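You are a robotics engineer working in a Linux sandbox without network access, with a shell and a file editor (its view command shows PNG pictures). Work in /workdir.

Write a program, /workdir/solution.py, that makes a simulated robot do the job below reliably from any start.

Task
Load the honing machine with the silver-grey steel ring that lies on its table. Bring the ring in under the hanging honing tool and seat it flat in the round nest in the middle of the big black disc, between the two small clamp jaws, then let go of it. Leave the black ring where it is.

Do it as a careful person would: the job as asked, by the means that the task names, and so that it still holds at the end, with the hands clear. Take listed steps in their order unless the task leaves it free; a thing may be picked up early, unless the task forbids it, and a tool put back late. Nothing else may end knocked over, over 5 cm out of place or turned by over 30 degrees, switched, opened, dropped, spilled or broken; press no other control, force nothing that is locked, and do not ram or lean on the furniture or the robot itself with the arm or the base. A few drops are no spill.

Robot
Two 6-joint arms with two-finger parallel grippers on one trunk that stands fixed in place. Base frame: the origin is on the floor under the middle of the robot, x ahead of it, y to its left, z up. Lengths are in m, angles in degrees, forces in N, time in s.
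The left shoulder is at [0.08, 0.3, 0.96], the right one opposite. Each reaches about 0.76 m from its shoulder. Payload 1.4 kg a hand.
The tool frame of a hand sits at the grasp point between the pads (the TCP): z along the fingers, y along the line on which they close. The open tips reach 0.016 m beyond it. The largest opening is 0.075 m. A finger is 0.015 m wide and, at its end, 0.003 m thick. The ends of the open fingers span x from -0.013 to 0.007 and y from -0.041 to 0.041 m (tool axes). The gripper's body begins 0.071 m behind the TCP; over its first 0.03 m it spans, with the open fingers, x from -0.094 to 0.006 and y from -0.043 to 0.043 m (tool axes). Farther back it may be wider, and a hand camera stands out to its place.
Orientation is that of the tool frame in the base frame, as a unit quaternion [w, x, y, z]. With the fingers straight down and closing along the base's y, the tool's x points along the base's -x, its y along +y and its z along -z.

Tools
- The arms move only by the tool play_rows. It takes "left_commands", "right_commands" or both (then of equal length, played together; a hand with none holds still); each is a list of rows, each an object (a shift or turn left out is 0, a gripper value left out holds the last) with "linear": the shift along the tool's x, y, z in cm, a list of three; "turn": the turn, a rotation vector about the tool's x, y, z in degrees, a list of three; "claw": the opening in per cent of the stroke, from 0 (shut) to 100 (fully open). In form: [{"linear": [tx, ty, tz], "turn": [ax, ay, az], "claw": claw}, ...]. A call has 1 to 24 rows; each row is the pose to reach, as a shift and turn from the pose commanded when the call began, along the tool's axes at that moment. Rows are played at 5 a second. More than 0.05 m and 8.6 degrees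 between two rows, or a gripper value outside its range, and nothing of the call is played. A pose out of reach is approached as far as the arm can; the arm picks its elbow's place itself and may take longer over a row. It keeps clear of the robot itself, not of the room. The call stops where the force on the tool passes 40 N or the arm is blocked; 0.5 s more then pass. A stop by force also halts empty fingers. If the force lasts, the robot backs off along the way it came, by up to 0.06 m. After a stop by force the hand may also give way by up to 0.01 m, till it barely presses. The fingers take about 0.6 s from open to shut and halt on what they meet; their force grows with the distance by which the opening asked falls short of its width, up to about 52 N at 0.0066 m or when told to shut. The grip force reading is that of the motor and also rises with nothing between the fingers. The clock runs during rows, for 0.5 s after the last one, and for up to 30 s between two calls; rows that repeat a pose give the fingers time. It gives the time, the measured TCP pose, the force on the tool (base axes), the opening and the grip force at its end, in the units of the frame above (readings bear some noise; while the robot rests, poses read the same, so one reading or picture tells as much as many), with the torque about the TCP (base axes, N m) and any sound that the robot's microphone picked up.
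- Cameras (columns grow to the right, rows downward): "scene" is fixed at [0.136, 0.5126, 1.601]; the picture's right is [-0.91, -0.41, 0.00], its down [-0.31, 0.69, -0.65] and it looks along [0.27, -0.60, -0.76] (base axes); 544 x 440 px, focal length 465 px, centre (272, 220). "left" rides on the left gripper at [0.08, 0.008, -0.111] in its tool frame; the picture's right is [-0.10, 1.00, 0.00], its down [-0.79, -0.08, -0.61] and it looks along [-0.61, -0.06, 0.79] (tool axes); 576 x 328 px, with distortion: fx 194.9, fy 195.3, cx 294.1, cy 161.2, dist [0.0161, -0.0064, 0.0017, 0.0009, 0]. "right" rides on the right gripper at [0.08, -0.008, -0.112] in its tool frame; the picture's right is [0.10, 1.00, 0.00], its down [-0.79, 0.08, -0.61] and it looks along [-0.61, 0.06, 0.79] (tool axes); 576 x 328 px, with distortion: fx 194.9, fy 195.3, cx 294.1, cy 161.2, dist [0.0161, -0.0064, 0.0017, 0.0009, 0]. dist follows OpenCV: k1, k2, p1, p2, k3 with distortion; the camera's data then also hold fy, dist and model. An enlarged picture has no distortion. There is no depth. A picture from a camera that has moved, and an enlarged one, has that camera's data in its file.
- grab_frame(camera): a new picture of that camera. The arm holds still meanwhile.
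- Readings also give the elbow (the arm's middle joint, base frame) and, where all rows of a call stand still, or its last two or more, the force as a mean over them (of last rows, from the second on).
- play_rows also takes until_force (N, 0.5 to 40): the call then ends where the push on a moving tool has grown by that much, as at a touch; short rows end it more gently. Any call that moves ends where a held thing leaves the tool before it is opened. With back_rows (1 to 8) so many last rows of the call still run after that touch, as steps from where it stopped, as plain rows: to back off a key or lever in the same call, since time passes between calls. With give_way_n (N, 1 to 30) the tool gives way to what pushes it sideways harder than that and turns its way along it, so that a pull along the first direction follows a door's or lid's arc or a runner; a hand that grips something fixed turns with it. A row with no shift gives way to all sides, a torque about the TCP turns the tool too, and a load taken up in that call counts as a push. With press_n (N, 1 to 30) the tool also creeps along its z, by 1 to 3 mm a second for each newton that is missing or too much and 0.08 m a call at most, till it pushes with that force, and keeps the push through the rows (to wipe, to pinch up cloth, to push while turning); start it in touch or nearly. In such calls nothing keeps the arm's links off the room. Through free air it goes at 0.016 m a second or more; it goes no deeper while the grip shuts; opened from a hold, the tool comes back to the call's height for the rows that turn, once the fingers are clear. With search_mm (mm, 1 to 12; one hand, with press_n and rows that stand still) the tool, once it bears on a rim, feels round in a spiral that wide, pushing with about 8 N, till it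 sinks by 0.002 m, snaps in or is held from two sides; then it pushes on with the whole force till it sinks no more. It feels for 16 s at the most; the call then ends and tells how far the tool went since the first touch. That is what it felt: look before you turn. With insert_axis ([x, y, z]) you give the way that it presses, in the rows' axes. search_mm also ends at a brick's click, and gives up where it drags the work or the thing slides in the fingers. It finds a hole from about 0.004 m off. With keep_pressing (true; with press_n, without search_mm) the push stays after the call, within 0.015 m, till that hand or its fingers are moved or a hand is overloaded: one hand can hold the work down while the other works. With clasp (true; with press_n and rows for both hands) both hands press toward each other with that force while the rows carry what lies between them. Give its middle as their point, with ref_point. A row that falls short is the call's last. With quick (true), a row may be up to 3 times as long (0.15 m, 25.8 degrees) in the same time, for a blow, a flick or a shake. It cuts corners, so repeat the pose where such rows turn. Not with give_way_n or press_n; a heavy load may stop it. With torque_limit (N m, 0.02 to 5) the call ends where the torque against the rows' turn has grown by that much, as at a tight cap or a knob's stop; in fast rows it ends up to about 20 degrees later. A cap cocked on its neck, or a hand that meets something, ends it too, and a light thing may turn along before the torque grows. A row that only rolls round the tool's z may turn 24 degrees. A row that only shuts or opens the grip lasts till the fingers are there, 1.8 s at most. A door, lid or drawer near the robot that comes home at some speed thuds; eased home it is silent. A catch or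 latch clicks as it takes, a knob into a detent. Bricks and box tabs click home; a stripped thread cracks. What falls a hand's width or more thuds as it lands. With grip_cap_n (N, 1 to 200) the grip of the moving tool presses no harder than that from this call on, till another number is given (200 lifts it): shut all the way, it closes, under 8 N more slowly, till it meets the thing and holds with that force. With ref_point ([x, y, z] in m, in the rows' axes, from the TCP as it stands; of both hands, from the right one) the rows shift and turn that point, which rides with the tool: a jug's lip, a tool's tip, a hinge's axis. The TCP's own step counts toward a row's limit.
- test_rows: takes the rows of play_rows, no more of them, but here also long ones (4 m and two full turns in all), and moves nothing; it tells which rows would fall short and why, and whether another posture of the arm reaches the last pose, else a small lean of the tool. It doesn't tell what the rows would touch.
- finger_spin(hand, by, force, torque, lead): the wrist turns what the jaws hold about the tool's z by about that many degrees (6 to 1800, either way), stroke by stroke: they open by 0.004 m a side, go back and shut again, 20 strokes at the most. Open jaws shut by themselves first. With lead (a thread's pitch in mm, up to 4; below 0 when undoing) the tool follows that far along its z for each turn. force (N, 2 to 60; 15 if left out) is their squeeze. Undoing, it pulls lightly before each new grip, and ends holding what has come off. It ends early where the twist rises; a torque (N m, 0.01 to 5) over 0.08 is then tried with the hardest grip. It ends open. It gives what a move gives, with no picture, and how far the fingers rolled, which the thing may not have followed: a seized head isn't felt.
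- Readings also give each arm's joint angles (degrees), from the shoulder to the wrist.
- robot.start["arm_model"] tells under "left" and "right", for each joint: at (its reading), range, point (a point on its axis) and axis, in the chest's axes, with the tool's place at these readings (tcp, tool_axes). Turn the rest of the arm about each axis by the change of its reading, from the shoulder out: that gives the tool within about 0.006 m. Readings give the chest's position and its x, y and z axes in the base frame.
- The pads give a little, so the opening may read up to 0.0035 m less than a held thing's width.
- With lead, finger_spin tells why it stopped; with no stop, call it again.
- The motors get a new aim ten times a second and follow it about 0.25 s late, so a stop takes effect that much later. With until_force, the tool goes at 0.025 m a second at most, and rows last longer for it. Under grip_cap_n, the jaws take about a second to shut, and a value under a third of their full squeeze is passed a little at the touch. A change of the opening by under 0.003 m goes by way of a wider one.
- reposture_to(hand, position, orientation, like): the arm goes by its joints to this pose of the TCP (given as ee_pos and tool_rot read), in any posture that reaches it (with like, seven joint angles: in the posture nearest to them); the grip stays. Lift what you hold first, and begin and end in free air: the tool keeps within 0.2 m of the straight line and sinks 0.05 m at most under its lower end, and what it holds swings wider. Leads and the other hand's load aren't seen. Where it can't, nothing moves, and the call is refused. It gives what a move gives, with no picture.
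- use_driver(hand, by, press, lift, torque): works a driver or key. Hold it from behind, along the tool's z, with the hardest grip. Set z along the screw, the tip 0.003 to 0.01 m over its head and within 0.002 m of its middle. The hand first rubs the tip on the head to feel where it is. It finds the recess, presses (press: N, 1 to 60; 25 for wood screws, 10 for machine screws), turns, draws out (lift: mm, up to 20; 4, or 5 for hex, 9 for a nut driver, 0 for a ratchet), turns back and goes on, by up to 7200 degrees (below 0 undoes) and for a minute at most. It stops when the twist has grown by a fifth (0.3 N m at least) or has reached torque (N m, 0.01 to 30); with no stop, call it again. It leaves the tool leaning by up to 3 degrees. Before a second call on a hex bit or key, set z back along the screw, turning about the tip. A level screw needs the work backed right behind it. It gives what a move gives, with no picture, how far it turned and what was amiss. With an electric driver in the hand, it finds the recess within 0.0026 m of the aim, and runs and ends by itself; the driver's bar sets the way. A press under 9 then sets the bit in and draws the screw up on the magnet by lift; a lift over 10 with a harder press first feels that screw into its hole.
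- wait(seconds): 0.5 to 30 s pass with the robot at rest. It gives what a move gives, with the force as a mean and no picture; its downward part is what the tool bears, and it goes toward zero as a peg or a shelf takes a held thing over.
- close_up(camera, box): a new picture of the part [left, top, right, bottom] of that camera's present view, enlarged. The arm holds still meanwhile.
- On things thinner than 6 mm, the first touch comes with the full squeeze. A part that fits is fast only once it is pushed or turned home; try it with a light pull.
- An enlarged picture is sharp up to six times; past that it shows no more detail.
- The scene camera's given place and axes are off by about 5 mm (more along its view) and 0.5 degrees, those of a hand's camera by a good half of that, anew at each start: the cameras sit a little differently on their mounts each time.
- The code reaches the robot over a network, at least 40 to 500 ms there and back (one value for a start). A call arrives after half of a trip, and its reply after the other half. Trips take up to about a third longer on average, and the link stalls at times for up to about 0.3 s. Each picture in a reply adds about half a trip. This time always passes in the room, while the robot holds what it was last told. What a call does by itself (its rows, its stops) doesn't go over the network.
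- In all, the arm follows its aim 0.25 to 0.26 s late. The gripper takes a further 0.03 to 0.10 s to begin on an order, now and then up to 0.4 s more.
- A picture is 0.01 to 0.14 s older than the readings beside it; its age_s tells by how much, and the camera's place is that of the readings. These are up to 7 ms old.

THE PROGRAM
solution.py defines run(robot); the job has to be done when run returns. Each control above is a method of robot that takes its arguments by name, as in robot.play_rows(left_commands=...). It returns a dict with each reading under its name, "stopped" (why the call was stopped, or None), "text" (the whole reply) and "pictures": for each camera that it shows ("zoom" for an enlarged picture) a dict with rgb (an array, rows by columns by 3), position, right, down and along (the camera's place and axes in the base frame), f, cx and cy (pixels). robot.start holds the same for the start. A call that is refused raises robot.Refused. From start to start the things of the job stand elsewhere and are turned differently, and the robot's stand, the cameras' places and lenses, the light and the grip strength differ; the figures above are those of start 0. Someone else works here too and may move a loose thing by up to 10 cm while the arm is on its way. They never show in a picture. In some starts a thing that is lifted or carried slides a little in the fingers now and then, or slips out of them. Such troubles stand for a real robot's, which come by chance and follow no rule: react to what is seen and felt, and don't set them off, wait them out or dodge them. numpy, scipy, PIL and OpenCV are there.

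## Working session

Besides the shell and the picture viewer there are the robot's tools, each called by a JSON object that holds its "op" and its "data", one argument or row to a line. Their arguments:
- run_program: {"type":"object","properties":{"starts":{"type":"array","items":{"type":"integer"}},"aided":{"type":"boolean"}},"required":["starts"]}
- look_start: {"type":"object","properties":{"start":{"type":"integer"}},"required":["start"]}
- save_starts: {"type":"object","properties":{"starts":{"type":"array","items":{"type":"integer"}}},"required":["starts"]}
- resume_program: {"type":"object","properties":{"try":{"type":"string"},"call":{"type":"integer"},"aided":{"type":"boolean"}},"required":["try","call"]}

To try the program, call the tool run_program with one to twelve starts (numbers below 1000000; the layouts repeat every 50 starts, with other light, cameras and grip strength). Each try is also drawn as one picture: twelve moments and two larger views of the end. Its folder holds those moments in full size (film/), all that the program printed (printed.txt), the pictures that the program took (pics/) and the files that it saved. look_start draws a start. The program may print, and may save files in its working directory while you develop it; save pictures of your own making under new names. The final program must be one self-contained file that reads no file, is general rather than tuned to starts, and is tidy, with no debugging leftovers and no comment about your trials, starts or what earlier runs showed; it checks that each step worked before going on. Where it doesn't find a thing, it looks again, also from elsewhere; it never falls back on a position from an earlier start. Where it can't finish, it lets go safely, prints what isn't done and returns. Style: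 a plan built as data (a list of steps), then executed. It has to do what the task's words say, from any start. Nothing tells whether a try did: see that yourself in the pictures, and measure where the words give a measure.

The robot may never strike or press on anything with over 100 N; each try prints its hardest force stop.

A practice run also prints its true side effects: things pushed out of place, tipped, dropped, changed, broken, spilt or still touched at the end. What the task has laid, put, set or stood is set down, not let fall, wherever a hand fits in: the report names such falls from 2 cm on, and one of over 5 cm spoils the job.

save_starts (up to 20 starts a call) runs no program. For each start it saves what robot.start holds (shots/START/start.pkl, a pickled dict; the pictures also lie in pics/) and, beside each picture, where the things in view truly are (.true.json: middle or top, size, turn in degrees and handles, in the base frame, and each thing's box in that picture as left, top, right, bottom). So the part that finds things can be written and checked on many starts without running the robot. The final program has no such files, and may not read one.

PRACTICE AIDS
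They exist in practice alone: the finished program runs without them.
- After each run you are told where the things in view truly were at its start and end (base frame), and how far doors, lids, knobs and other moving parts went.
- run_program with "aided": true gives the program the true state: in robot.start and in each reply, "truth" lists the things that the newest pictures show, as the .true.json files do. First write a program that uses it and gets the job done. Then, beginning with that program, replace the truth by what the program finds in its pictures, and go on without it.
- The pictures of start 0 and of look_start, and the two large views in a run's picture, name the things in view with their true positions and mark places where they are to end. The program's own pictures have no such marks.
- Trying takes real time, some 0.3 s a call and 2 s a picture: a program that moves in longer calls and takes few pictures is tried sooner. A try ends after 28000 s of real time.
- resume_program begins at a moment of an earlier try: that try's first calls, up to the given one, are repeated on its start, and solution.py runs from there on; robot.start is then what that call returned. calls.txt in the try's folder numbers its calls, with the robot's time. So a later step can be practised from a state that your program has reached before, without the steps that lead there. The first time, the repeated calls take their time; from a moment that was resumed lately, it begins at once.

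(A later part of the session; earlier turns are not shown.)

```bash
cd /workdir && cat runs/029_start40/printed.txt; echo; wc -l runs/029_start40/debug.txt; head -c 14000 runs/029_start40/debug.txt; cat src/z_debug.py
```

```text
centre the ring over the nest: the arm was stopped (stopped in row 15 (left hand): the arm was blocked; the commanded pose is now the measured one)
free the hand: the arm was stopped (stopped in row 6 (left hand): the arm was blocked; the commanded pose is now the measured one)
free the hand: the arm was stopped (stopped in row 5 (left hand): the arm was blocked; the commanded pose is now the measured one)
free the hand: the arm was stopped (stopped in row 5 (left hand): the arm was blocked; the commanded pose is now the measured one)
free the hand: the arm was stopped (stopped in row 4 (left hand): the arm was blocked; the commanded pose is now the measured one)
free the hand: the arm was stopped (stopped in row 5 (left hand): the arm was blocked; the commanded pose is now the measured one)
free the hand: the arm was stopped (stopped in row 13 (left hand): the arm was blocked; the commanded pose is now the measured one)
letting go: the arm was stopped (stopped in row 9 (left hand): the arm was blocked; the commanded pose is now the measured one)
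letting go: the arm was stopped (stopped in row 16 (left hand): the arm was blocked; the commanded pose is now the measured one)
letting go: the arm was stopped (stopped in row 5 (left hand): the arm was blocked; the commanded pose is now the measured one)
Not done: free the hand; look over the table; line up with the ring; grip the ring; lift the ring; check the hold; bring the ring before the nest; bring the ring under the tool; centre the ring over the nest; lower the ring into the nest; let go; check the seat; withdraw

107 runs/029_start40/debug.txt
== find the nest t 0.0 call 0
      fit NEST sup 0.67 moved [ 3.5 -1.  -2.9] turned [ 0.  -0.2  0. ] in-machine 
== choose the arm t 0.0 call 1
      fit FINGERS sup 0.82 moved [-1.8  0.   3.3] turned [0. 0. 0.] in-machine [-278.7  231.7    4.6]
== free the hand t 0.0 call 2
    #3 t4.0 miss [-0.5 -0.2 -1.2] hand [-273.5  231.5   20. ] [ 0.2  4.2 -0.5] ask [ 0.  -3.6  0.   0.   0.   0. ] got [ 0.  -3.3  0.   0.1  0.   0. ] lag [ 0.  -1.1  0.  -0.1  0.   0. ] elb 93.4 w 75.0 L0.0 TRUE ring [-225.  -55.  -30.] tilt 0
    #4 t6.6 miss [-0.  -0.   1.7] hand [-278.7  232.    86.7] [ 0.2  4.5 -0.4] ask [-0.1 -2.6 -9.   9.  -0.1 -0. ] got [-0.1 -2.8 -9.   9.   0.   0.1] lag [-0.2 -0.7 -0.4  0.4 -0.3 -0.3] elb 81.9 w 75.0 L0.0 TRUE ring [-225.  -55.  -30.] tilt 0
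== look over the table t 6.6 call 4
    #5 t9.8 miss [0.4 0.1 0.1] hand [-279.7   29.9  100.1] [-6.2 37.9 -0.1] ask [ 9. -9.  9. -9.  9.  9.] got [ 9. -9.  9. -9.  9.  9.] lag [ 0.4 -0.3  0.5 -0.7  0.5  0.3] elb 103.4 w 75.0 L0.0 TRUE ring [-225.  -55.  -30.] tilt 0
      fit NEST_ON_DISC sup 0.65 moved [ 12.3 -17.4  44.8] turned [-2.8 -5.6  2.1] in-machine [ 12.3 -17.4  49.8]
      fit RING sup 0.65 moved [ 7.   1.  -3.6] turned [-1.   0.4  0. ] in-machine [-199.   125.   -33.6]
      fit RING sup 0.61 moved [2.3 0.2 1.1] turned [-0.1  1.6  0. ] in-machine [-231.7  -45.8  -28.9]
      fit RING sup 0.26 moved [ 1.6 -1.4  0.3] turned [0.4 0.5 0. ] in-machine [-226.4  208.6  -29.7]
      brightness 27 white 164 at [-199.   125.   -33.6]
      brightness 96 white 164 at [-231.7  -45.8  -28.9]
      brightness 27 white 164 at [-199.   125.   -33.6]
      brightness 96 white 164 at [-231.7  -45.8  -28.9]
      fit RING sup 0.61 moved [ 3.5 -1.7 -1.4] turned [-0.1 -3.1  0. ] in-machine [-228.2  -47.5  -30.3]
      brightness 86 white 158 at [-228.2  -47.5  -30.3]
== line up with the ring t 9.8 call 7
    #8 t14.4 miss [-0.2 -1.4 -0.9] hand [-258.7  -44.4   62.5] [-8.1 62.9  0.1] ask [ 9.   6.2  9.  -9.   9.  -2.8] got [ 9.   6.3  9.  -9.   9.  -2.8] lag [ 0.1  0.5  0.5 -0.7  0.5 -0.3] elb 120.3 w 75.0 L0.0 TRUE ring [-225.  -55.  -30.] tilt 0
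      fit RING sup 0.58 moved [-14.    1.3   9.3] turned [-1.5 -0.2  0. ] in-machine [-242.2  -46.2  -21. ]
      fit RING sup 0.58 moved [-14.    1.3   9.3] turned [-1.6 -0.2  0. ] in-machine [-242.2  -46.2  -21. ]
    #10 t16.3 miss [0.3 0.8 0.1] hand [-256.2  -43.5   50.7] [-7.7 63.3 -0.1] ask [-0.1  1.4  1.8 -3.9  0.2 -0.3] got [-0.3  1.5  1.6 -3.6  0.2 -0.1] lag [-0.1  0.5  0.7 -0.9  0.5 -0.5] elb 121.9 w 75.0 L0.0 TRUE ring [-225.  -55.  -30.] tilt 0
      fit RING sup 0.55 moved [1.  2.3 0.2] turned [ 0.1  0.1 -0. ] in-machine [-241.2  -43.9  -20.8]
      fit RING sup 0.55 moved [1.  2.3 0.2] turned [ 0.1  0.1 -0. ] in-machine [-241.2  -43.9  -20.8]
    grip [-7.9 63.3  0. ] [-240.3  -46.2   -9.5] ring [-242.2  -46.2  -21. ] [-0.1  1.5] TRUE ring [-225.  -55.  -30.] tilt 0
== grip the ring t 16.3 call 11
    #12 t19.4 miss [-0.6 -0.7  0.1] hand [-253.   -44.8    2.7] [-7.9 63.5 -0.2] ask [-0.8  6.9  4.3 -9.  -0.8 -0.7] got [-0.6  6.8  4.7 -9.  -0.7 -0.6] lag [-0.3  0.6  0.2 -0.2 -0.4 -0.5] elb 126.6 w 75.0 L0.0 TRUE ring [-225.  -55.  -30.] tilt 0
== lift the ring t 20.9 call 13
    #14 t22.7 miss [1.1 0.9 2.8] hand [-252.1  -43.6    4.3] [-7.7 64.   0.1] ask [0. 0. 0. 0. 0. 0.] got [ 0.  -0.2  0.  -0.6  0.2 -0.3] lag [-0.1  0.2  0.   0.5 -0.2  0.1] elb 126.6 w 59.3 L0.9 TRUE ring [-225.  -56.  -30.] tilt 0
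    #15 t24.9 miss [0.4 1.4 0. ] hand [-250.9  -42.8   43.3] [-7.8 63.9  0.4] ask [-0.  -5.4 -3.6  8.9  0.  -0.1] got [-0.2 -5.3 -3.6  8.9 -0.1 -0.5] lag [-0.1 -0.8 -0.4  0.5  0.   0.1] elb 123.0 w 59.3 L1.0 TRUE ring [-225.  -56.    7.] tilt 0
== check the hold t 24.9 call 15
      fit RING sup 0.54 moved [-1.4  0.8  0. ] turned [-1.7  1.3 -0. ] in-machine [-241.1  -44.1   20. ]
      fit RING sup 0.54 moved [-1.5  0.8  0. ] turned [-1.7  1.3 -0. ] in-machine [-241.1  -44.1   20. ]
      fit RING sup 0.54 moved [-1.4  0.8  7. ] turned [-1.7  1.3 -0. ] in-machine [-241.1  -44.1   20. ]
    held tip [ 2.1 -0.2 11.3] [-0.  64.2  0. ] cost 0.17 reach 30.0 seat [ 0.1  1.  -8.9]
== bring the ring before the nest t 24.9 call 16
    #17 t29.4 miss [-0.3 -0.7  2.3] hand [-105.5    0.7   47.5] [-7.7 64.6 -0.4] ask [-9.   9.  -9.   1.  -9.  -8.5] got [-9.   9.  -9.   0.5 -9.  -8.2] lag [-0.2  0.9 -0.8  1.  -0.3 -0.6] elb 101.9 w 59.3 L1.0 TRUE ring [-82. -17.  10.] tilt 3
      fit RING sup 0.63 moved [ 0.8 -0.7  0.1] turned [-1.5  0.1 -0. ] in-machine [-94.6  -1.3  24.4]
      fit NEST sup 0.43 moved [-13.6   1.   15.1] turned [-0.1  1.   0. ] in-machine [-13.6   1.   15.1]
      fit NEST sup 0.47 moved [-18.3   2.6  15.2] turned [-0.1  1.2  0. ] in-machine [-18.3   2.6  15.2]
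      fit NEST sup 0.44 moved [-21.6  -3.    3.4] turned [-0.4  1.2  0. ] in-machine [-21.6  -3.   15.4]
      fit NEST sup 0.47 moved [-17.6   2.4  27.2] turned [-0.1  1.2  0. ] in-machine [-17.6   2.4  15.2]
    SEEN ring [-76.9  -3.4   7.6] tilt [-1.7  0.4] tip [ 1.6 -0.  11.2] [-0.  64.1  0. ] TRUE ring [-82. -17.  10.] tilt 3
    held tip [ 1.6 -0.  11.2] [-0.  64.1  0. ] cost 0.18 reach 30.0 seat [ 0.1  1.  -9.1]
== bring the ring under the tool t 29.4 call 18
    #19 t32.2 miss [ 1.7 -1.9  1.2] hand [-95.3  -1.   46. ] [-7.9 66.  -0.3] ask [ 0.2 -3.1  1.1  2.   0.1  0.1] got [ 0.3 -2.9  0.6  2.   0.1  0.1] lag [ 0.1 -1.   0.8  0.8  0.4 -0.1] elb 102.5 w 59.3 L1.0 TRUE ring [-89. -13.  24.] tilt 3
    #20 t35.9 miss [-0.1  1.1  1.2] hand [-9.4  2.5 43.5] [-9.  65.3 -0.7] ask [-5.8  9.  -9.   9.  -6.8 -2. ] got [-5.9  9.  -9.   9.  -6.8 -2. ] lag [-0.1  1.1 -1.1  1.6 -0.2 -0.4] elb 77.7 w 59.3 L1.0 TRUE ring [ -6. -14.  22.] tilt 4
== centre the ring over the nest t 35.9 call 20
      fit RING sup 0.58 moved [ 0.6 -0.9  0.2] turned [-1.9  0.2 -0. ] in-machine [ 1.8 -0.3 20.7]
      fit RING sup 0.58 moved [ 0.6 -0.9  0.2] turned [-2.   0.1 -0. ] in-machine [ 1.9 -0.3 20.8]
      fit RING sup 0.56 moved [ 0.7 -0.9  7.3] turned [-1.9 -0.2 -0. ] in-machine [ 2.  -0.3 20.9]
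      fit NEST sup 0.37 moved [ 6.   3.8 -0.5] turned [-1.8 -1.9  0. ] in-machine [ 6.   3.8 -0.5]
      fit NEST sup 0.57 moved [ 9.  14.6 -0.3] turned [ 1.2 -2.9  0. ] in-machine [ 9.  14.6 -0.3]
      fit NEST sup 0.66 moved [  9.3  14.9 -12.3] turned [ 1.3 -3.1  0. ] in-machine [ 9.3 14.9 -0.3]
    SEEN ring [ -6.6 -14.1  21.7] tilt [2.  2.2] tip [ 1.3  0.2 11.1] [-0. 64.  0.] TRUE ring [ -6. -14.  22.] tilt 4
      STOPPED stopped in row 15 (left hand): the arm was blocked; the commanded pose is now the measured one | 
    #22 t40.9 miss [ -7.3  -1.9 -17.3] hand [-19.1   2.8  32.4] [-4.9 60.2  0.1] ask [ 0.   0.   0.  -1.   4.9  0. ] got [0.1 0.5 0.1 2.3 4.3 0. ] lag [ 0.   1.7  1.2  4.4 -0.5 -0. ] elb 77.8 w 59.4 L1.0 TRUE ring [-9.  4. 11.] tilt 3
centre the ring over the nest: the arm was stopped (stopped in row 15 (left hand): the arm was blocked; the commanded pose is now the measured one)
== free the hand t 40.9 call 22
      STOPPED stopped in row 6 (left hand): the arm was blocked; the commanded pose is now the measured one | 
    #23 t43.2 miss [ -5.4   0.  -10.8] hand [-24.1   4.8  32.9] [-5.  58.5  0.5] ask [-0.  -0.7 -1.5  2.2  0.1  0. ] got [ 0.  -0.8 -0.2  2.7 -0.1  0.1] lag [ 0.   1.7  1.2  4.3 -0.5 -0. ] elb 77.6 w 59.5 L1.0 TRUE ring [-15.   6.  11.] tilt 4
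free the hand: the arm was stopped (stopped in row 6 (left hand): the arm was blocked; the commanded pose is now the measured one)
== free the hand t 43.2 call 23
      STOPPED stopped in row 5 (left hand): the arm was blocked; the commanded pose is now the measured one | 
    #24 t45.3 miss [-3.1  0.  -7.6] hand [-27.    6.   36.4] [-5.2 57.5  0.9] ask [-0.  -0.6 -1.7  2.3  0.1  0. ] got [-0.1 -0.5 -0.8  2.4 -0.2  0. ] lag [ 0.   1.7  1.2  4.3 -0.5 -0. ] elb 76.8 w 59.5 L1.0 TRUE ring [-19.   7.  15.] tilt 5
free the hand: the arm was stopped (stopped in row 5 (left hand): the arm was blocked; the commanded pose is now the measured one)
== free the hand t 45.3 call 24
      STOPPED stopped in row 5 (left hand): the arm was blocked; the commanded pose is now the measured one | 
    #25 t47.4 miss [-3.4 -1.6 -4.1] hand [-30.7   5.8  40. ] [-5.5 56.6  1.2] ask [ 0.1 -0.4 -1.1  1.6  0.1 -0. ] got [ 0.2 -0.7 -0.5  2.2 -0.2  0. ] lag [ 0.   1.6  1.2  4.2 -0.5 -0. ] elb 76.3 w 59.5 L1.0 TRUE ring [-23.   8.  19.] tilt 6
free the hand: the arm was stopped (stopped in row 5 (left hand): the arm was blocked; the commanded pose is now the measured one)
== free the hand t 47.4 call 25
      STOPPED stopped in row 4 (left hand): the arm was blocked; the commanded pose is now the measured one | 
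    #26 t49.3 miss [ -2.5   0.8 -11.4] hand [-32.7   7.5  32.8] [-5.7 55.2  1.7] ask [-0.  -0.2 -0.7  0.8  0.  -0.1] got [-0.2  0.4  0.   1.  -0.2 -0.2] lag [ 0.   1.6  1.2  4.1 -0.5  0. ] elb 76.3 w 59.5 L1.0 TRUE ring [-26.   9.  12.] tilt 7
free the hand: the arm was stopped (stopped in row 4 (left hand): the arm was blocked; the commanded pose is now the measured one)
== free the hand t 49.3 call 26
      STOPPED stopped in row 5 (left hand): the arm was blocked; the commanded pose is now the measured one | 
    #27 t51.4 miss [-3.1 -1.9 -9.7] hand [-36.3   6.9  34.7] [-6.2 54.   2.2] ask [ 0.1 -0.5 -1.9  2.4  0.  -0. ] got [ 0.2 -0.3 -1.   2.5 -0.2 -0.2] lag [ 0.   1.6  1.2  4.1 -0.5  0. ] elb 75.3 w 59.5 L1.0 TRUE ring [-30.  10.  14.] tilt 9
free the hand: the arm was stopped (stopped in row 5 (left hand): the arm was blocked; the commanded pose is now the measured one)
== free the hand t 51.4 call 27
    #28 t53.0 miss [ 8.  -1.  15.9] hand [-29.3   3.   60.4] [-6.1 57.6  1.2] ask [ 0.  -0.4 -1.6  2.  -0.  -0. ] got [ 0.1 -1.  -1.3 -1.4  0.2 -0.2] lag [-0.   0.1 -1.   4.5 -0.3  0.2] elb 74.0 w 59.5 L1.0 TRUE ring [-21.   6.  36.] tilt 5
    #29 t54.5 miss [ 8.5  1.3 17.9] hand [-27.9   4.9  62.4] [-5.8 57.7  0.9] ask [-0.1  0.6 -0.3  3.4 -0.2  0.2] got [-0.2  0.1 -0.5  0.3  0.   0.3] lag [-0.1  1.7 -0.5  4.2 -0.5  0.2] elb 73.5 w 59.5 L1.0 TRUE ring [-20.   5.  40.] tilt 5
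    #30 t56.1 miss [ 9.3 -2.2 16.5] hand [-28.5   1.3  61. ] [-6.4 57.8  1. ] ask [ 0.1  0.5  0.2  3.1 -0.2 -0.1] got [ 0.2  0.1  0.1 -0.4 -0.3 -0.4] lag [ 0.2  1.8  0.3  4.6 -0.3  0. ] elb 73.6 w 59.5 L1.0 TRUE ring [-19.   5.  39.] tilt 5
    #31 t57.7 miss [ 8.   0.5 13.4] hand [-28.7   4.4  57.9] [-5.9 57.4  1.2] ask [-0.1  0.4  0.1  3.5  0.1  0.3] got [-0.1  0.1  0.3  0.1  0.4  0.1] lag [-0.2  1.8 -0.   4.5 -0.3  0.6] elb 73.9 w 59.5 L1.0 TRUE ring [-21.   5.  36.] tilt 5
    #32 t59.9 miss [10.4 -1.5  9.8] hand [-94.2  -5.3  55.9] [-6.  61.   0.4] ask [ 4.7 -9.   9.  -9.   4.2  2.4] got [ 5.  -9.   9.  -9.   4.7  1.7] lag [-0.  -0.7  0.2  4.4 -0.3  1.1] elb 97.5 w 59.5 L1.0 TRUE ring [-82.  -2.  33.] tilt 1
    #33 t63.5 miss [11.3 -1.3  8.5] hand [-207.5  -93.1   41.6] [-27.6  67.9   0.3] ask [ 9.  -9.   9.  -9.  -8.1 -4.2] got [ 9.  -9.   9.  -9.  -7.6 -5.5] lag [-0.1 -1.9  0.5  5.3 -1.   1.2] elb 121.6 w 59.5 L1.0 TRUE ring [-191.  -94.   17.] tilt 5
      STOPPED stopped in row 13 (left hand): the arm was blocked; the commanded pose is now the measured one | 
    #34 t67.2 miss [ 7.5  1.3 -1.2] hand [-208.8  -88.7   -8.1] [-27.7  65.6   0.6] ask [-0.3  4.1  3.7 -3.8 -0.5  1.3] got [-0.4  6.   3.1 -6.7 -0.5  0.2] lag [-0.   1.4  1.1  4.8 -0.3 -0. ] elb 124.7 w 59.4 L1.0 TRUE ring [-194.  -90.  -30.] tilt 1
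free the hand: the arm was stopped (stopped in row 13 (left hand): the arm was blocked; the commanded pose is now the measured one)
      STOPPED stopped in row 9 (left hand): the arm was blocked; the commanded pose is now the measured one | 
    #35 t70.1 miss [-7.1 -0.2 -9.8] hand [-214.4  -84.4   22.1] [-27.8  63.6   1.2] ask [ 0.  -5.9 -3.2  9.  -0.  -0.1] got [ 0.1 -6.1 -2.1  9.  -0.1 -0.1] lag [-0.   1.3  1.1  4.7 -0.3 -0. ] elb 122.6 w 59.0 L1.0 TRUE ring [-201.  -85.    0.] tilt 2
letting go: the arm was stopped (stopped in row 9 (left hand): the arm was blocked; the commanded pose is now the measured one)
    #36 t72.1 miss [ 7.9 -0.5 25.9] hand [-208.6  -89.8   69. ] [-27.7  68.8   0.1] ask [-0.  -2.6 -2.3  5.   0.   0. ] got [ 0.1 -3.8 -2.3  0.8  0.3 -0.3] lag [-0.1  0.2 -0.6  5.3 -0.3  0.3] elb 120.3 w 59.0 L1.0 TRUE ring [-193.  -91.   45.] tilt 3
    #37 t73.7 miss [ 7.6 -0.4 23.6] hand [-208.8  -89.5   66.7] [-27.9  68.4  -0.2] ask [-0.1  1.2 -0.   4.2 -0.3  0.3] got [-0.2  0.1 -0.1  0.3 -0.6  0.4] lag [-0.3  1.9 -0.3  5.  -0.1  0.4] elb 120.2 w 59.0 L1.0 TRUE ring [-194.  -93.   44.] tilt 3
    #38 t75.3 miss [ 7.5 -1.3 21.3] hand [-209.4  -90.2   64.4] [-27.8  68.1   0. ] ask [ 0.1  1.1  0.1  3.9  0.3 -0.1] got [ 0.2  0.3  0.   0.   0.4 -0.2] lag [0.  1.9 0.1 5.  0.3 0.2] elb 120.2 w 59.0 L1.0 TRUE ring [-193.  -92.   42.] tilt 3
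    #39 t76.9 miss [ 7.2  0.8 21.3] hand [-208.3  -88.3   64.4] [-27.6  68.1  -0. ] ask [-0.1  0.8  0.1  3.9 -0.1  0.1] got [-0.3  0.   0.1  0.  -0.1  0. ] lag [-0.2  1.9  0.3  5.   0.1  0.6] elb 120.3 w 59.0 L1.0 TRUE ring [-193.  -91.   41.] tilt 3
    #40 t78.7 miss [ 8.3 -0.4 20.1] hand [-209.2  -90.5   53.2] [-27.5  68.3  -1.1] ask [0.2 1.9 1.6 0.8 0.1 1.3] got [ 0.3  1.4  1.3 -2.9  0.1  1.1] lag [0.1 1.6 0.6 4.8 0.3 0.7] elb 121.6 w 59.0 L1.0 TRUE ring [-193.  -92.   30.] tilt 4
      STOPPED stopped in row 16 (left hand): the arm was blocked; the commanded pose is now the measured one | 
    #41 t83.0 miss [ 2.9 -0.2 -0.5] hand [-213.3  -86.9   -7.4] [-27.5  64.2  -0.2] ask [-0.1  6.2  3.7 -5.5  0.   0.2] got [-0.1  6.8  3.2 -5.7 -0.1  0.3] lag [ 0.   1.4  1.1  4.7 -0.3 -0. ] elb 124.8 w 59.0 L1.0 TRUE ring [-199.  -88.  -29.] tilt 2
letting go: the arm was stopped (stopped in row 16 (left hand): the arm was blocked; the commanded pose is now the measured one)
    #42 t85.2 miss [ 5.8 -0.6 13.4] hand [-209.2  -91.    46. ] [-27.8  67.9  -0.9] ask [-0.  -5.7 -3.4  9.  -0.  -0. ] got [ 0.  -5.9 -3.   5.1 -0.2 -0.4] lag [-0.1 -0.1 -0.8  4.9 -0.2  0.2] elb 121.8 w 59.0 L1.0 TRUE ring [-194.  -93.   22.] tilt 4
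    #43

# ================= development logging only =================
import pickle, time
np.set_printoptions(precision=1, suppress=True, linewidth=220)
LOG = []
EXTRA = False
LINES = []
import builtins
def print(*a):
    t = ' '.join(str(x) for x in a); LINES.append(t)
    if not t.startswith((' ', '==')): builtins.print(t)
STATE = dict(step='', truth=None, t=0, job=None)
def _ang(R):
    y, r, p = Rotation.from_matrix(R).as_euler('ZXY', degrees=True); return np.array([y, (180 - p + 180) % 360 - 180, r])
def _truth():
    T = STATE['truth']
    if not T: return ''
    r = [t for t in T if t['name'] == 'raw ring']; n = STATE.get('nest')
    if not r or n is None: return ''
    return f"TRUE ring {1000*(np.array(r[0]['centre'])-n-[0,0,.011])} tilt {r[0].get('tilt')}"
class Spy:
    def __init__(s, robot):
        s._r = robot; s.start = robot.start; s.Refused = robot.Refused; s.note(robot.start)
    def note(s, o):
        STATE['truth'] = o.get('truth') or STATE['truth']; STATE['t'] = o.get('t', STATE['t']); STATE['reply'] = o if 't' in o else STATE.get('reply')
        for t in o.get('truth') or []:
            if t['name'] == 'honing nest': STATE['nest'] = np.array(t['top'])
    def __getattr__(s, k):
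        f = getattr(s._r, k)
        def g(**kw):
            STATE['calls'] = STATE.get('calls', 0) + 1
            o = f(**kw); s.note(o)
            if kw.get('camera') == 'scene' and (STATE.get('drop') or [0])[0] == 'blind': o['pictures']['scene']['rgb'] = o['pictures']['scene']['rgb'] * 0 + 80; print('FORCED BLIND')
            if o.get('stopped'): print('      STOPPED', o['stopped'], '|', o['text'][:o['text'].index('t: ')])
            elif 'out of reach' in o.get('text', ''): print('OUT OF REACH', [(a, b) for a, b in o.items() if 'reach' in a])
            elif 'sound' in o.get('text', '').lower() or 'heard' in o.get('text', '').lower(): print('      SOUND', o['text'][-200:])
            for c, p in (o.get('pictures') or {}).items():
                LOG.append(dict(tag=STATE['step'][:22], cam=kw.get('camera'), pic=p, truth=o.get('truth'), fits=[], call=STATE['calls']))
            return o
        return g
_fit = fit
def fit(view, part, guess, a, b, behind=()):
    pose, sup = _fit(view, part, guess, a, b, behind)
    name = {id(RING): 'RING', id(NEST): 'NEST', id(NEST_ON_DISC): 'NEST_ON_DISC'}.get(id(part), 'FINGERS')
    job = STATE['job']
    rel = 1000 * job.machine.inward(pose.place) if job.machine is not None else ''
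    print(f"      fit {name} sup {sup:.2f} moved {1000*(pose.place-guess.place)} turned {turn_of(pose.axes@guess.axes.T)} in-machine {rel}")
    if LOG: LOG[-1]['fits'].append(dict(name=name, guess=(guess.place, guess.axes), pose=(pose.place, pose.axes), sup=sup, spread=(a, b), cam=view.camera.place, camera=(view.camera.place, view.camera.axes), behind=[(o is RING, p.place, p.axes) for o, p in behind]))
    return pose, sup
_follow = Arm.follow
MOVES = []
def follow(self, path, load, touching):
    q0 = self.joints; trim = self.trim
    r = _follow(self, path, load, touching); goal = self.forward(path[-1])[0]
    h = turn([0, 0, -self.heading(self.pose.place)]); job = STATE['job']; m = (job.machine or Pose()).inverse() @ self.pose
    lag = self.aim - self.rest_aim(self.joints, self.load) + self.trim
    MOVES.append(dict(q0=q0, goal=path[-1], q=self.joints, lag=lag, load=load, touching=touching, trim=trim, step=STATE['step']))
    print(f"    #{STATE['calls']} t{STATE['t']} miss {1000*h@(self.pose.place-goal.place)} hand {1000*m.place} {_ang(m.axes)} ask {(path[-1]-q0).clip(-9,9)} got {(self.joints-q0).clip(-9,9)} lag {lag} elb {self.joints[2]} w {1000*self.opening:.1f} L{self.load}", _truth())
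    return r
Arm.follow = follow
_srn = Job.see_ring_and_nest
def srn(self, *a):
    r = _srn(self, *a); h = self.held.inverse()
    print(f"    SEEN ring {1000*r.place} tilt {np.degrees(r.axes[:2,2])} tip {1000*h.outward(TIP)} {_ang(h.axes)}", _truth())
    return r
Job.see_ring_and_nest = srn
_br = brightness
def brightness(view, ring):
    b = _br(view, ring); print(f"      brightness {b:.0f} white {table_brightness(view, STATE['job'].machine):.0f} at {1000*STATE['job'].machine.inward(ring.place)}"); return b
def _wrap(step):
    def f(job):
        STATE['step'] = step.name; STATE['job'] = job; print('==', step.name, 't', STATE['t'], 'call', STATE.get('calls', 0))
        r = step.action(job)
        kind, w = STATE.get('drop') or (None, None)
        if step.name == 'bring the ring before the nest' and kind == 'drop':
            STATE.pop('drop'); print('FORCED DROP at', w)
            job.carry(job.seat.shifted([w[0], w[1], 0.018]), pace=0.012)
            job.see_ring_and_nest(0.004)
            job.carry(job.seat.shifted(w), pace=0.012)
            job.arm.load = 0.0; job.arm.set_fingers(OPEN); job.check(None)
        if step.name == 'check the hold' and kind in ('put', 'fall'):
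            STATE.pop('drop'); print('FORCED', kind, w)
            spot = job.facing(w, 0.7)
            if kind == 'put':
                job.carry(spot.shifted(0.04 * UP)); job.carry(spot, pace=0.008, touching=True); job.arm.nudge(load=0.0, touching=True)
            else: job.carry(spot)
            job.arm.load = 0.0; job.arm.set_fingers(OPEN); job.check(None)
        if step.name == 'look over the table' and kind == 'bump':
            STATE.pop('drop'); print('FORCED BUMP', w)
            spot = job.machine @ job.facing(w, 0.7) @ Pose([0, 0, 0], hand_axes(0, 30))
            job.go(spot.shifted(0.09 * UP)); job.go(spot, pace=0.008); print('no stop')
            job.go(spot.shifted(-0.07 * UP), pace=0.008); print('no stop'); raise Setback('bumped')
        if step.name == 'look over the table' and kind == 'stale':
            STATE.pop('drop'); print('FORCED STALE', w); job.ring = job.ring.shifted(w)
        if step.name == 'line up with the ring' and kind == 'late':
            STATE.pop('drop'); print('FORCED LATE', w); job.ring = job.ring.shifted(w); job.grip = job.grip.shifted(w)
            job.go(approach(job.grip, 0.048, 0.005))
        if EXTRA and step.name == 'look over the table':
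            for places in ODD_PLACES:
                STATE['step'] = 'odd'
                v = job.arm.look(np.vstack([(job.machine @ g).outward(RING.hull(0.013)) for g in places]))
                LOG[-1].update(camera=(v.camera.place, v.camera.axes), machine=(job.machine.place, job.machine.axes))
        if step.name == 'line up with the ring': print('    grip', _ang(job.grip.axes), 1000 * job.machine.inward(job.grip.outward(TIP)), 'ring', 1000 * job.machine.inward(job.ring.place), np.degrees(job.ring.axes[:2, 2]), _truth())
        if step.name in ('check the hold', 'bring the ring before the nest') and job.held is not None:
            h = job.held.inverse(); print('    held tip', 1000 * h.outward(TIP), _ang(h.axes), 'cost %.2f' % job.best_seat(job.held)[1], 'reach %.1f' % (1000 * job.arm.spare_reach(job.machine @ job.best_seat(job.held)[0] @ h)), 'seat', turn_of(job.best_seat(job.held)[0].axes))
        return r
    return step._replace(action=f)
PLAN = [_wrap(s) for s in PLAN]
_run = run
DROPS = {}
def run(robot):
    for t in robot.start.get('truth') or []:
        if t['name'] == 'raw ring': STATE['drop'] = DROPS.get(tuple(np.round(np.array(t['centre'][:2]) * 1000).astype(int).tolist()))
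    try: _run(Spy(robot))
    finally: pickle.dump(LOG, open('log.pkl', 'wb')); pickle.dump(MOVES, open('moves.pkl', 'wb')); open('debug.txt', 'w').write('\n'.join(LINES) + '\n')
```

```bash
cd /workdir && cat src/b_things.py; sed -n 150,292p src/a_vision.py; cat solution.py | tail -60; ls runs | tail -20
```

```text
# ------------------------------------------------------------------------- the shapes of the things
# The machine's frame has its origin in the middle of the nest's floor, x away from the robot, z up.
# A ring's frame has its origin in the middle of its lower face.

TABLE, DISC, RIM = -0.030, -0.018, 0.010
DISC_SHIFT, DISC_RADIUS = 0.05, 0.22
FULL = (0, 360)

RING = Turned(section=[(13.9, 1), (15, 0), (29.2, 0), (30, 0.9), (30, 21.1), (29.2, 22), (15, 22), (13.9, 21)],
              circles=[(29.25, 22), (30, 21.15), (14.9, 22), (13.9, 20.9), (30, 0.9), (29.15, 0)],
              walls=[(30, 1, 21)])
NEST_SHAPE = dict(section=[(17, -18), (47, -18), (47, -1), (46, 0), (44, 0), (44, 9), (43, 10), (33.4, 10),
                           (32, 8.5), (32, 0), (17, 0)],
                  circles=[(42.9, 10), (43.9, 9), (33.35, 10), (31.85, 8.5), (31.85, 0), (43.9, 0), (46, 0),
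                           (47, -1), (47, -18)],
                  walls=[(43.9, 0, 9), (47, -18, -1)])
NEST = Turned(**NEST_SHAPE)
NEST_ON_DISC = Turned(**NEST_SHAPE, lines=[circle(220, -30, 80, 50, (130, 230)), circle(220, -18, 80, 50, (115, 245))])
NEST_CIRCLES = [(DISC_RADIUS, (TABLE + DISC) / 2, DISC_SHIFT, True, (115, 245)),
                (0.044, RIM, 0, False, FULL), (0.033, RIM, 0, False, FULL)]

FINGER_OUTLINE = [(-19.7, 0, -0.7), (-9.3, 0, 11.3), (-4.7, 0, 16.2), (5.5, 0, 16), (6.3, 2.6, 16.3),
                  (5.8, 7.7, -10.7), (5.9, 14.7, -27.9)]

# What the hand must keep clear of: boxes (two corners, mirrored in y) and upright drums (x, y, radius, bottom, top).
BOXES = [((-0.265, 0.0, -0.100), (0.300, 0.290, TABLE)),  # table
         ((-0.265, 0.0, -0.100), (-0.257, 0.290, -0.020)),  # its front lip
         ((-0.265, 0.282, -0.100), (0.300, 0.290, -0.020)),  # its side lips
         ((-0.013, 0.051, 0.010), (0.013, 0.080, 0.026)),  # clamp jaws
         ((-0.023, 0.080, DISC), (0.023, 0.220, 0.045)),  # clamp cylinders
         ((-0.090, 0.215, TABLE), (0.070, 0.290, 0.080)),  # valve blocks
         ((0.030, 0.037, 0.058), (0.070, 0.140, 0.120))]  # oil nozzles
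DRUMS = [(DISC_SHIFT, 0.0, DISC_RADIUS, TABLE, DISC),  # disc
         (0.0, 0.0, 0.013, 0.162, 0.400)]  # honing tool
NEST_DRUM = (0.0, 0.0, NEST.radius, DISC, RIM)

# The hand, in mm in the tool frame; a finger's y counts from its pad.
TIP = np.array([0.0055, 0.0, 0.016])
FINGER_EDGES = [[(6, 0, 16), (6, 3, 16), (6, 8, -11), (6, 15, -28), (6, 26, -55)],
                [(-5, 0, 16), (-20, 0, -1), (-50, 0, -35)]]
BODY = list(product((-94, -50, 6), (-43, -14, -7, 0, 7, 14, 43), (-60, -71, -101)))
CAMERA_CASE = list(product((-11, 11), (-11, 11), (-22, 0)))


def room(points, drums):
    """The least distance of these points, in the machine's frame, from the machine and further drums."""
    mirrored = np.c_[points[:, 0], np.abs(points[:, 1]), points[:, 2]]
    gaps = [np.maximum(low - mirrored, mirrored - high) for low, high in np.array(BOXES)]
    gaps += [np.c_[np.hypot(points[:, 0] - x, points[:, 1] - y) - radius,
                   np.maximum(bottom - points[:, 2], points[:, 2] - top)]
             for x, y, radius, bottom, top in DRUMS + drums]
    return min((np.linalg.norm(gap.clip(0), axis=1) + gap.max(1).clip(None, 0)).min() for gap in gaps)


def hold(slant, past):
    """The hand's pose in a ring's frame: lower tip corners at half height, this far past its middle."""
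    axes = hand_axes(0, slant)
    return Pose([past, 0, RING.top - 0.0105] - axes @ TIP, axes)


def approach(hand, over, behind):
    """The hand's pose this far over and behind its grip."""
    return hand.shifted(over * UP - behind * unit(np.cross(hand.axes[:, 1], UP)))


def pinched(ring, across):
    """A ring's pose once fingers that close along across have squared it; that is then its y."""
    up = unit(ring.axes[:, 2] - across * (across @ ring.axes[:, 2]))
    return Pose(ring.place + (ring.axes[:, 2] - up) * RING.top / 2, np.c_[np.cross(across, up), across, up])


def leaning(step_x, step_radius, low, high, side, gap):
    """A ring that stands on the level low and leans across a gap on the edge of a round step."""
    tilt = np.degrees(np.arctan2(high - low, gap))
    foot = Pose([step_x, 0, low], turn([0, 0, side])) @ Pose([step_radius + gap, 0, 0], turn([0, tilt, 0]))
    return foot @ Pose([-RING.radius, 0, 0])


# Where a ring may come to rest other than flat on the table or the disc; each group fits into one picture.
ODD_PLACES = [[leaning(DISC_SHIFT, DISC_RADIUS, TABLE, DISC, side, 0.044) for side in range(144, 217, 3)],
              [Pose([0, 0, 0.002])]
              + [Pose([x, y, RIM]) for x in (0.0, -0.018, -0.036, 0.018) for y in (0.0, -0.018, 0.018)]
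              + [leaning(0, 0.044, DISC, RIM, side, gap) for side in range(120, 241, 15) for gap in (0.03, 0.046)]]


def lying_rings(view, machine):
    """Poses of the rings that seem to lie flat on the table or on the disc, the clearest first."""
    found = []
    for floor, area in ((TABLE, ((-0.25, 0.0), (-0.28, 0.28))), (DISC, ((-0.18, -0.01), (-0.2, 0.2)))):
        circles = [(0.0143, floor + RING.top, 0, True, FULL), (0.0297, floor + RING.top, 0, False, FULL),
                   (RING.radius, floor, 0, False, FULL)]
        spots = [(x, y) for score, x, y in circle_votes(view, machine, area, circles)
                 if score > 0.3 and np.hypot(x, y) > 0.06
                 and (np.hypot(x - DISC_SHIFT, y) < DISC_RADIUS) == (floor == DISC)]
        found += [fit(view, RING, machine @ Pose([x, y, floor]), 0.003, 2) for x, y in spots[:3]]
    return [ring for ring, support in sorted(found, key=lambda f: -f[1]) if support > 0.45]


def brightness(view, ring):
    """How light a ring's upper face and near wall look."""
    side = bearing(ring.inward(view.camera.place))
    points = np.vstack([circle(0.022, RING.top), circle(RING.radius, RING.top / 2, arc=(side - 60, side + 60))])
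    return np.percentile(view.sample(view.grey, view.project(ring.outward(points))), 70)


def table_brightness(view, machine):
    pixels = view.project(machine.outward(np.linspace([-0.225, -0.25, TABLE], [-0.225, 0.25, TABLE], 40)))
    return np.percentile(view.sample(view.grey, pixels), 70)


        ray = points[:, None] + unit(eye - points)[:, None] * steps[:, None]
        col = np.round(np.hypot(ray[..., 0], ray[..., 1]) / self.CELL).astype(int)
        row = np.round((ray[..., 2] - self.low) / self.CELL).astype(int)
        rows, cols = self.mask.shape
        return self.mask[row.clip(0, rows - 1), col.clip(0, cols - 1)].any(1)

    def edges(self, eye):
        """Starts and ends of the short edge pieces seen from the eye."""
        lines = list(self.lines)
        for radius, bottom, top in self.walls:
            spread = np.arccos(min(1.0, radius / 1000 / np.hypot(*eye[:2])))
            for angle in np.arctan2(eye[1], eye[0]) + np.array([-spread, spread]):
                x, y = radius * np.cos(angle), radius * np.sin(angle)
                lines.append(np.linspace([x, y, bottom], [x, y, top], int((top - bottom) / 2.5) + 1))
        starts, ends = np.vstack([line[:-1] for line in lines]) / 1000, np.vstack([line[1:] for line in lines]) / 1000
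        seen = ~self.hides((starts + ends) / 2, eye)
        return starts[seen], ends[seen]


class Fingers:
    """The outline of the open fingers in the tool frame, from that of one finger in mm."""

    round = False

    def __init__(self, opening, outline):
        starts, ends = [], []
        for a, b in zip(outline[:-1], outline[1:]):
            line = np.linspace(a, b, int(np.linalg.norm(np.subtract(a, b)) / 2.5) + 2) / 1000 + [0, opening / 2, 0]
            starts += [line[:-1], line[:-1] * [1, -1, 1]]
            ends += [line[1:], line[1:] * [1, -1, 1]]
        self.starts, self.ends = np.vstack(starts), np.vstack(ends)

    def edges(self, eye):
        return self.starts, self.ends


def edge_peaks(view, a, b, normal, reach):
    """Offsets and strengths of the contrast steps across the picture pieces from a to b."""
    offsets = np.arange(-reach - 2, reach + 3)
    along = a[:, None] + (b - a)[:, None] * np.linspace(0.05, 0.95, 8)[:, None]
    across = along[:, :, None] + normal[:, None, None] * offsets[:, None]
    profile = view.sample(view.tone, across).mean(1)
    slope = np.abs(profile[:, 2:] - profile[:, :-2]) / 2
    before, here, after = slope[:, :-2], slope[:, 1:-1], slope[:, 2:]
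    peak = (here > before) & (here >= after) & (here > 0.004)
    shift = np.where(peak, 0.5 * (before - after) / np.minimum(before - 2 * here + after, -1e-9), 0)
    strength = np.where(peak, here / (here + 0.025), 0)
    best = np.argsort(-strength, axis=1)[:, :max(3, reach // 3)]
    return np.take_along_axis(offsets[2:-2] + shift, best, 1), np.take_along_axis(strength, best, 1)


def fit(view, part, guess, place_spread, turn_spread, behind=()):
    """The pose near the guess at which the part's edges lie best on the picture's, and its support (0 to 1).

    The spreads tell how far off the guess may be; behind lists the (part, pose) that may hide it.
    """
    scale = np.array([place_spread] * 3 + [turn_spread] * 2 + [0 if part.round else turn_spread])
    rng = np.random.default_rng(0)

    def posed(x):
        return Pose(guess.place + x[:3] * scale[:3], guess.axes @ turn(x[3:] * scale[3:]))

    state, support = np.zeros(6), 0.0
    for width in (1.0, 0.35, 0.1, 0.03):
        pose = posed(state)
        starts, ends = part.edges(pose.inward(view.camera.place))
        middles = (starts + ends) / 2
        a, b, m = (view.project(pose.outward(p)) for p in (starts, ends, middles))
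        keep = view.shows(m) & (np.linalg.norm(b - a, axis=1) > 0.2)
        for other, at in behind:
            keep &= ~other.hides(at.inward(pose.outward(middles)), at.inward(view.camera.place))
        if keep.sum() < 12:
            return guess, 0.0
        a, b, m, middles = a[keep], b[keep], m[keep], middles[keep]
        normal = unit(b - a)[:, ::-1] * [-1, 1]
        jac = np.stack([((view.project(posed(state + d).outward(middles)) - m) * normal).sum(1)
                        for d in 0.01 * np.eye(6)], 1) / 0.01
        travel = width * np.percentile(np.linalg.norm(jac, axis=1), 90)
        offsets, strength = edge_peaks(view, a, b, normal, int(np.clip(2.5 * travel, 5, 110)))

        def match(steps, blur):
            miss = offsets - (steps @ jac.T)[..., None]
            pull = strength * np.exp(-0.5 * (miss / blur) ** 2)
            nearest = pull.argmax(-1)[..., None]
            weight = np.take_along_axis(pull, nearest, -1)[..., 0]
            score = weight.sum(-1) - 0.5 * ((state + steps) ** 2).sum(-1)
            return score, weight, np.take_along_axis(miss, nearest, -1)[..., 0]

        blur = max(1.0, travel / 5)
        steps = np.vstack([np.zeros(6), width * rng.normal(size=(int(3000 * width), 6))])
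        scores = np.concatenate([match(chunk, blur)[0] for chunk in np.array_split(steps, 10)])
        steps = np.vstack([steps[:1], steps[np.argsort(-scores)[:int(60 * width) + 4]]])
        for blur in np.geomspace(blur, max(0.9, blur / 4), 10):
            _, weight, miss = match(steps, blur)
            weight = weight / blur ** 2
            hessian = np.einsum("ng,gi,gj->nij", weight, jac, jac) + np.eye(6)
            steps += np.linalg.solve(hessian, ((weight * miss) @ jac - state - steps)[..., None])[..., 0]
        score, weight, _ = match(steps, blur)
        state, support = state + steps[score.argmax()], float(weight[score.argmax()].mean())
    return posed(state), support


def best_fit(view, part, tries, behind=()):
    """The best fit from these (guess, place spread, turn spread); the first clear one ends the search."""
    best = None, -1.0
    for guess, place_spread, turn_spread in tries:
        best = max(best, fit(view, part, guess, place_spread, turn_spread, behind), key=lambda found: found[1])
        if best[1] > 0.62:
            break
    return best


def circle_votes(view, frame, area, circles):
    """Likely centres of a set of level circles, best first, as (score, x, y) in the frame.

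    A circle is (radius, height, shift along x, dark inside, first and last angle).
    """
    cell = 0.002
    pad = int(max(c[0] + abs(c[2]) for c in circles) / cell) + 3
    xs, ys = (np.arange(round(lo / cell) - pad, round(hi / cell) + pad + 1) * cell for lo, hi in area)
    x, y = np.meshgrid(xs, ys, indexing="ij")
    total = np.zeros(x.shape, np.float32)
    for radius, height, shift, dark_inside, arc in circles:
        pixels = view.project(frame.outward(np.stack([x, y, np.full_like(x, height)], -1)))
        flat = cv2.GaussianBlur(view.sample(view.tone, pixels), (0, 0), 0.8)
        gx, gy = (g * view.shows(pixels) for g in np.gradient(flat))
        power = gx ** 2 + gy ** 2 + 0.02 ** 2
        angle = np.radians(np.linspace(*arc, 360))
        if dark_inside:
            pairs = [(gx / np.sqrt(power), np.cos(angle)), (gy / np.sqrt(power), np.sin(angle))]
        else:
            pairs = [((gx ** 2 - gy ** 2) / power, np.cos(2 * angle)), (2 * gx * gy / power, np.sin(2 * angle))]
        cells = np.round(pad + np.array([shift + radius * np.cos(angle), radius * np.sin(angle)]) / cell).astype(int)
        for field, weights in pairs:
            kernel = np.zeros((2 * pad + 1, 2 * pad + 1), np.float32)
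            np.add.at(kernel, tuple(cells), weights / len(angle) / len(circles))
            total += cv2.filter2D(field.astype(np.float32), -1, kernel)
    inner = np.s_[pad:-pad, pad:-pad]
    total, x, y = total[inner], x[inner], y[inner]
    peaks = total == cv2.dilate(total, np.ones((15, 15), np.uint8))
    return sorted(zip(total[peaks], x[peaks], y[peaks]), reverse=True)


MOST_SETBACKS = 6  # at one step; every third one starts afresh


def give_up(job, undone):
    """Leave the ring lying and the hand clear, and tell what is not done."""
    for _ in range(3 if job.arm else 0):
        try:
            job.free_hand()
            job.withdraw()
            break
        except (Setback, job.robot.Refused) as trouble:
            print(f"letting go: {trouble}")
    print("Not done: " + "; ".join(undone))


def run(robot):
    job, names, setbacks = Job(robot), [step.name for step in PLAN], Counter()
    index = 0
    while index < len(PLAN):
        try:
            PLAN[index].action(job)
            index += 1
        except (Setback, robot.Refused) as setback:
            print(f"{names[index]}: {setback}")
            setbacks[index] += 1
            if setbacks[index] >= MOST_SETBACKS:
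                return give_up(job, names[index:])
            resume = getattr(setback, "resume", AFRESH) if setbacks[index] % 3 else AFRESH
            index = names.index(resume) if job.arm else 0
    print("Done: the ring lies flat in the nest.")

np.set_printoptions(precision=2, suppress=True, linewidth=200)
def run(robot):
    job = Job(robot)
    for step in PLAN[:8]: step.action(job)
    arm = job.arm
    job.carry(job.facing([-0.12, 0, 0.055], 0.3))
    base = arm.joints.copy()
    out = []
    P = np.array([0, 1, 1, 1, 0, 0.])
    def err():
        a, b = arm.forward(arm.aim)[0], arm.forward(arm.joints)[0]
        return '%s %.0fmm %.1fdeg' % ((arm.aim - arm.joints)[1:4], 1000 * np.linalg.norm(a.place - b.place), np.linalg.norm(turn_of(a.axes @ b.axes.T)))
    def reset():
        arm.trim = np.zeros(6); arm.in_step = False
        arm.aim = arm.rest_aim(base - 1.0 * P, 1.0); arm.get_in_step()
        st = arm.play([arm.rest_aim(base, 1.0) + 0.8 * P * arm.friction(base)] * 4)
        out.append('reset ' + err() + ' ' + (st or '')[:45])
    def ramp(tag, mask, rows):
        reset()
        for k in range(14):
            st = arm.play([arm.aim - 0.2 * np.array(mask) * arm.friction(base)] * rows)
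            out.append(f'  {tag} {k} ' + (st[:55] if st else err()))
            if st: break
    ramp('all', P, 1); ramp('all5', P, 5); ramp('wrist', [0, 0, 0, 1, 0, 0], 2); ramp('arm', [0, 1, 1, 0, 0, 0], 2)
    for n in (3, 8, 16):
        reset(); a = arm.aim
        st = arm.play([a - 2.5 * P * arm.friction(base)] * n + [a] * 4); out.append(f'  peak {n} ' + (st[:55] if st else err()))
    open('exp.txt', 'w').write('\n'.join(out))
    reset(); job.free_hand()
027_start34
027_start35
027_start36
027_start37
027_start38
027_start39
028_start40
028_start41
028_start42
028_start43
028_start44
028_start45
028_start46
028_start47
028_start48
028_start49
029_start40
030_start30
030_start40
031_start40
```

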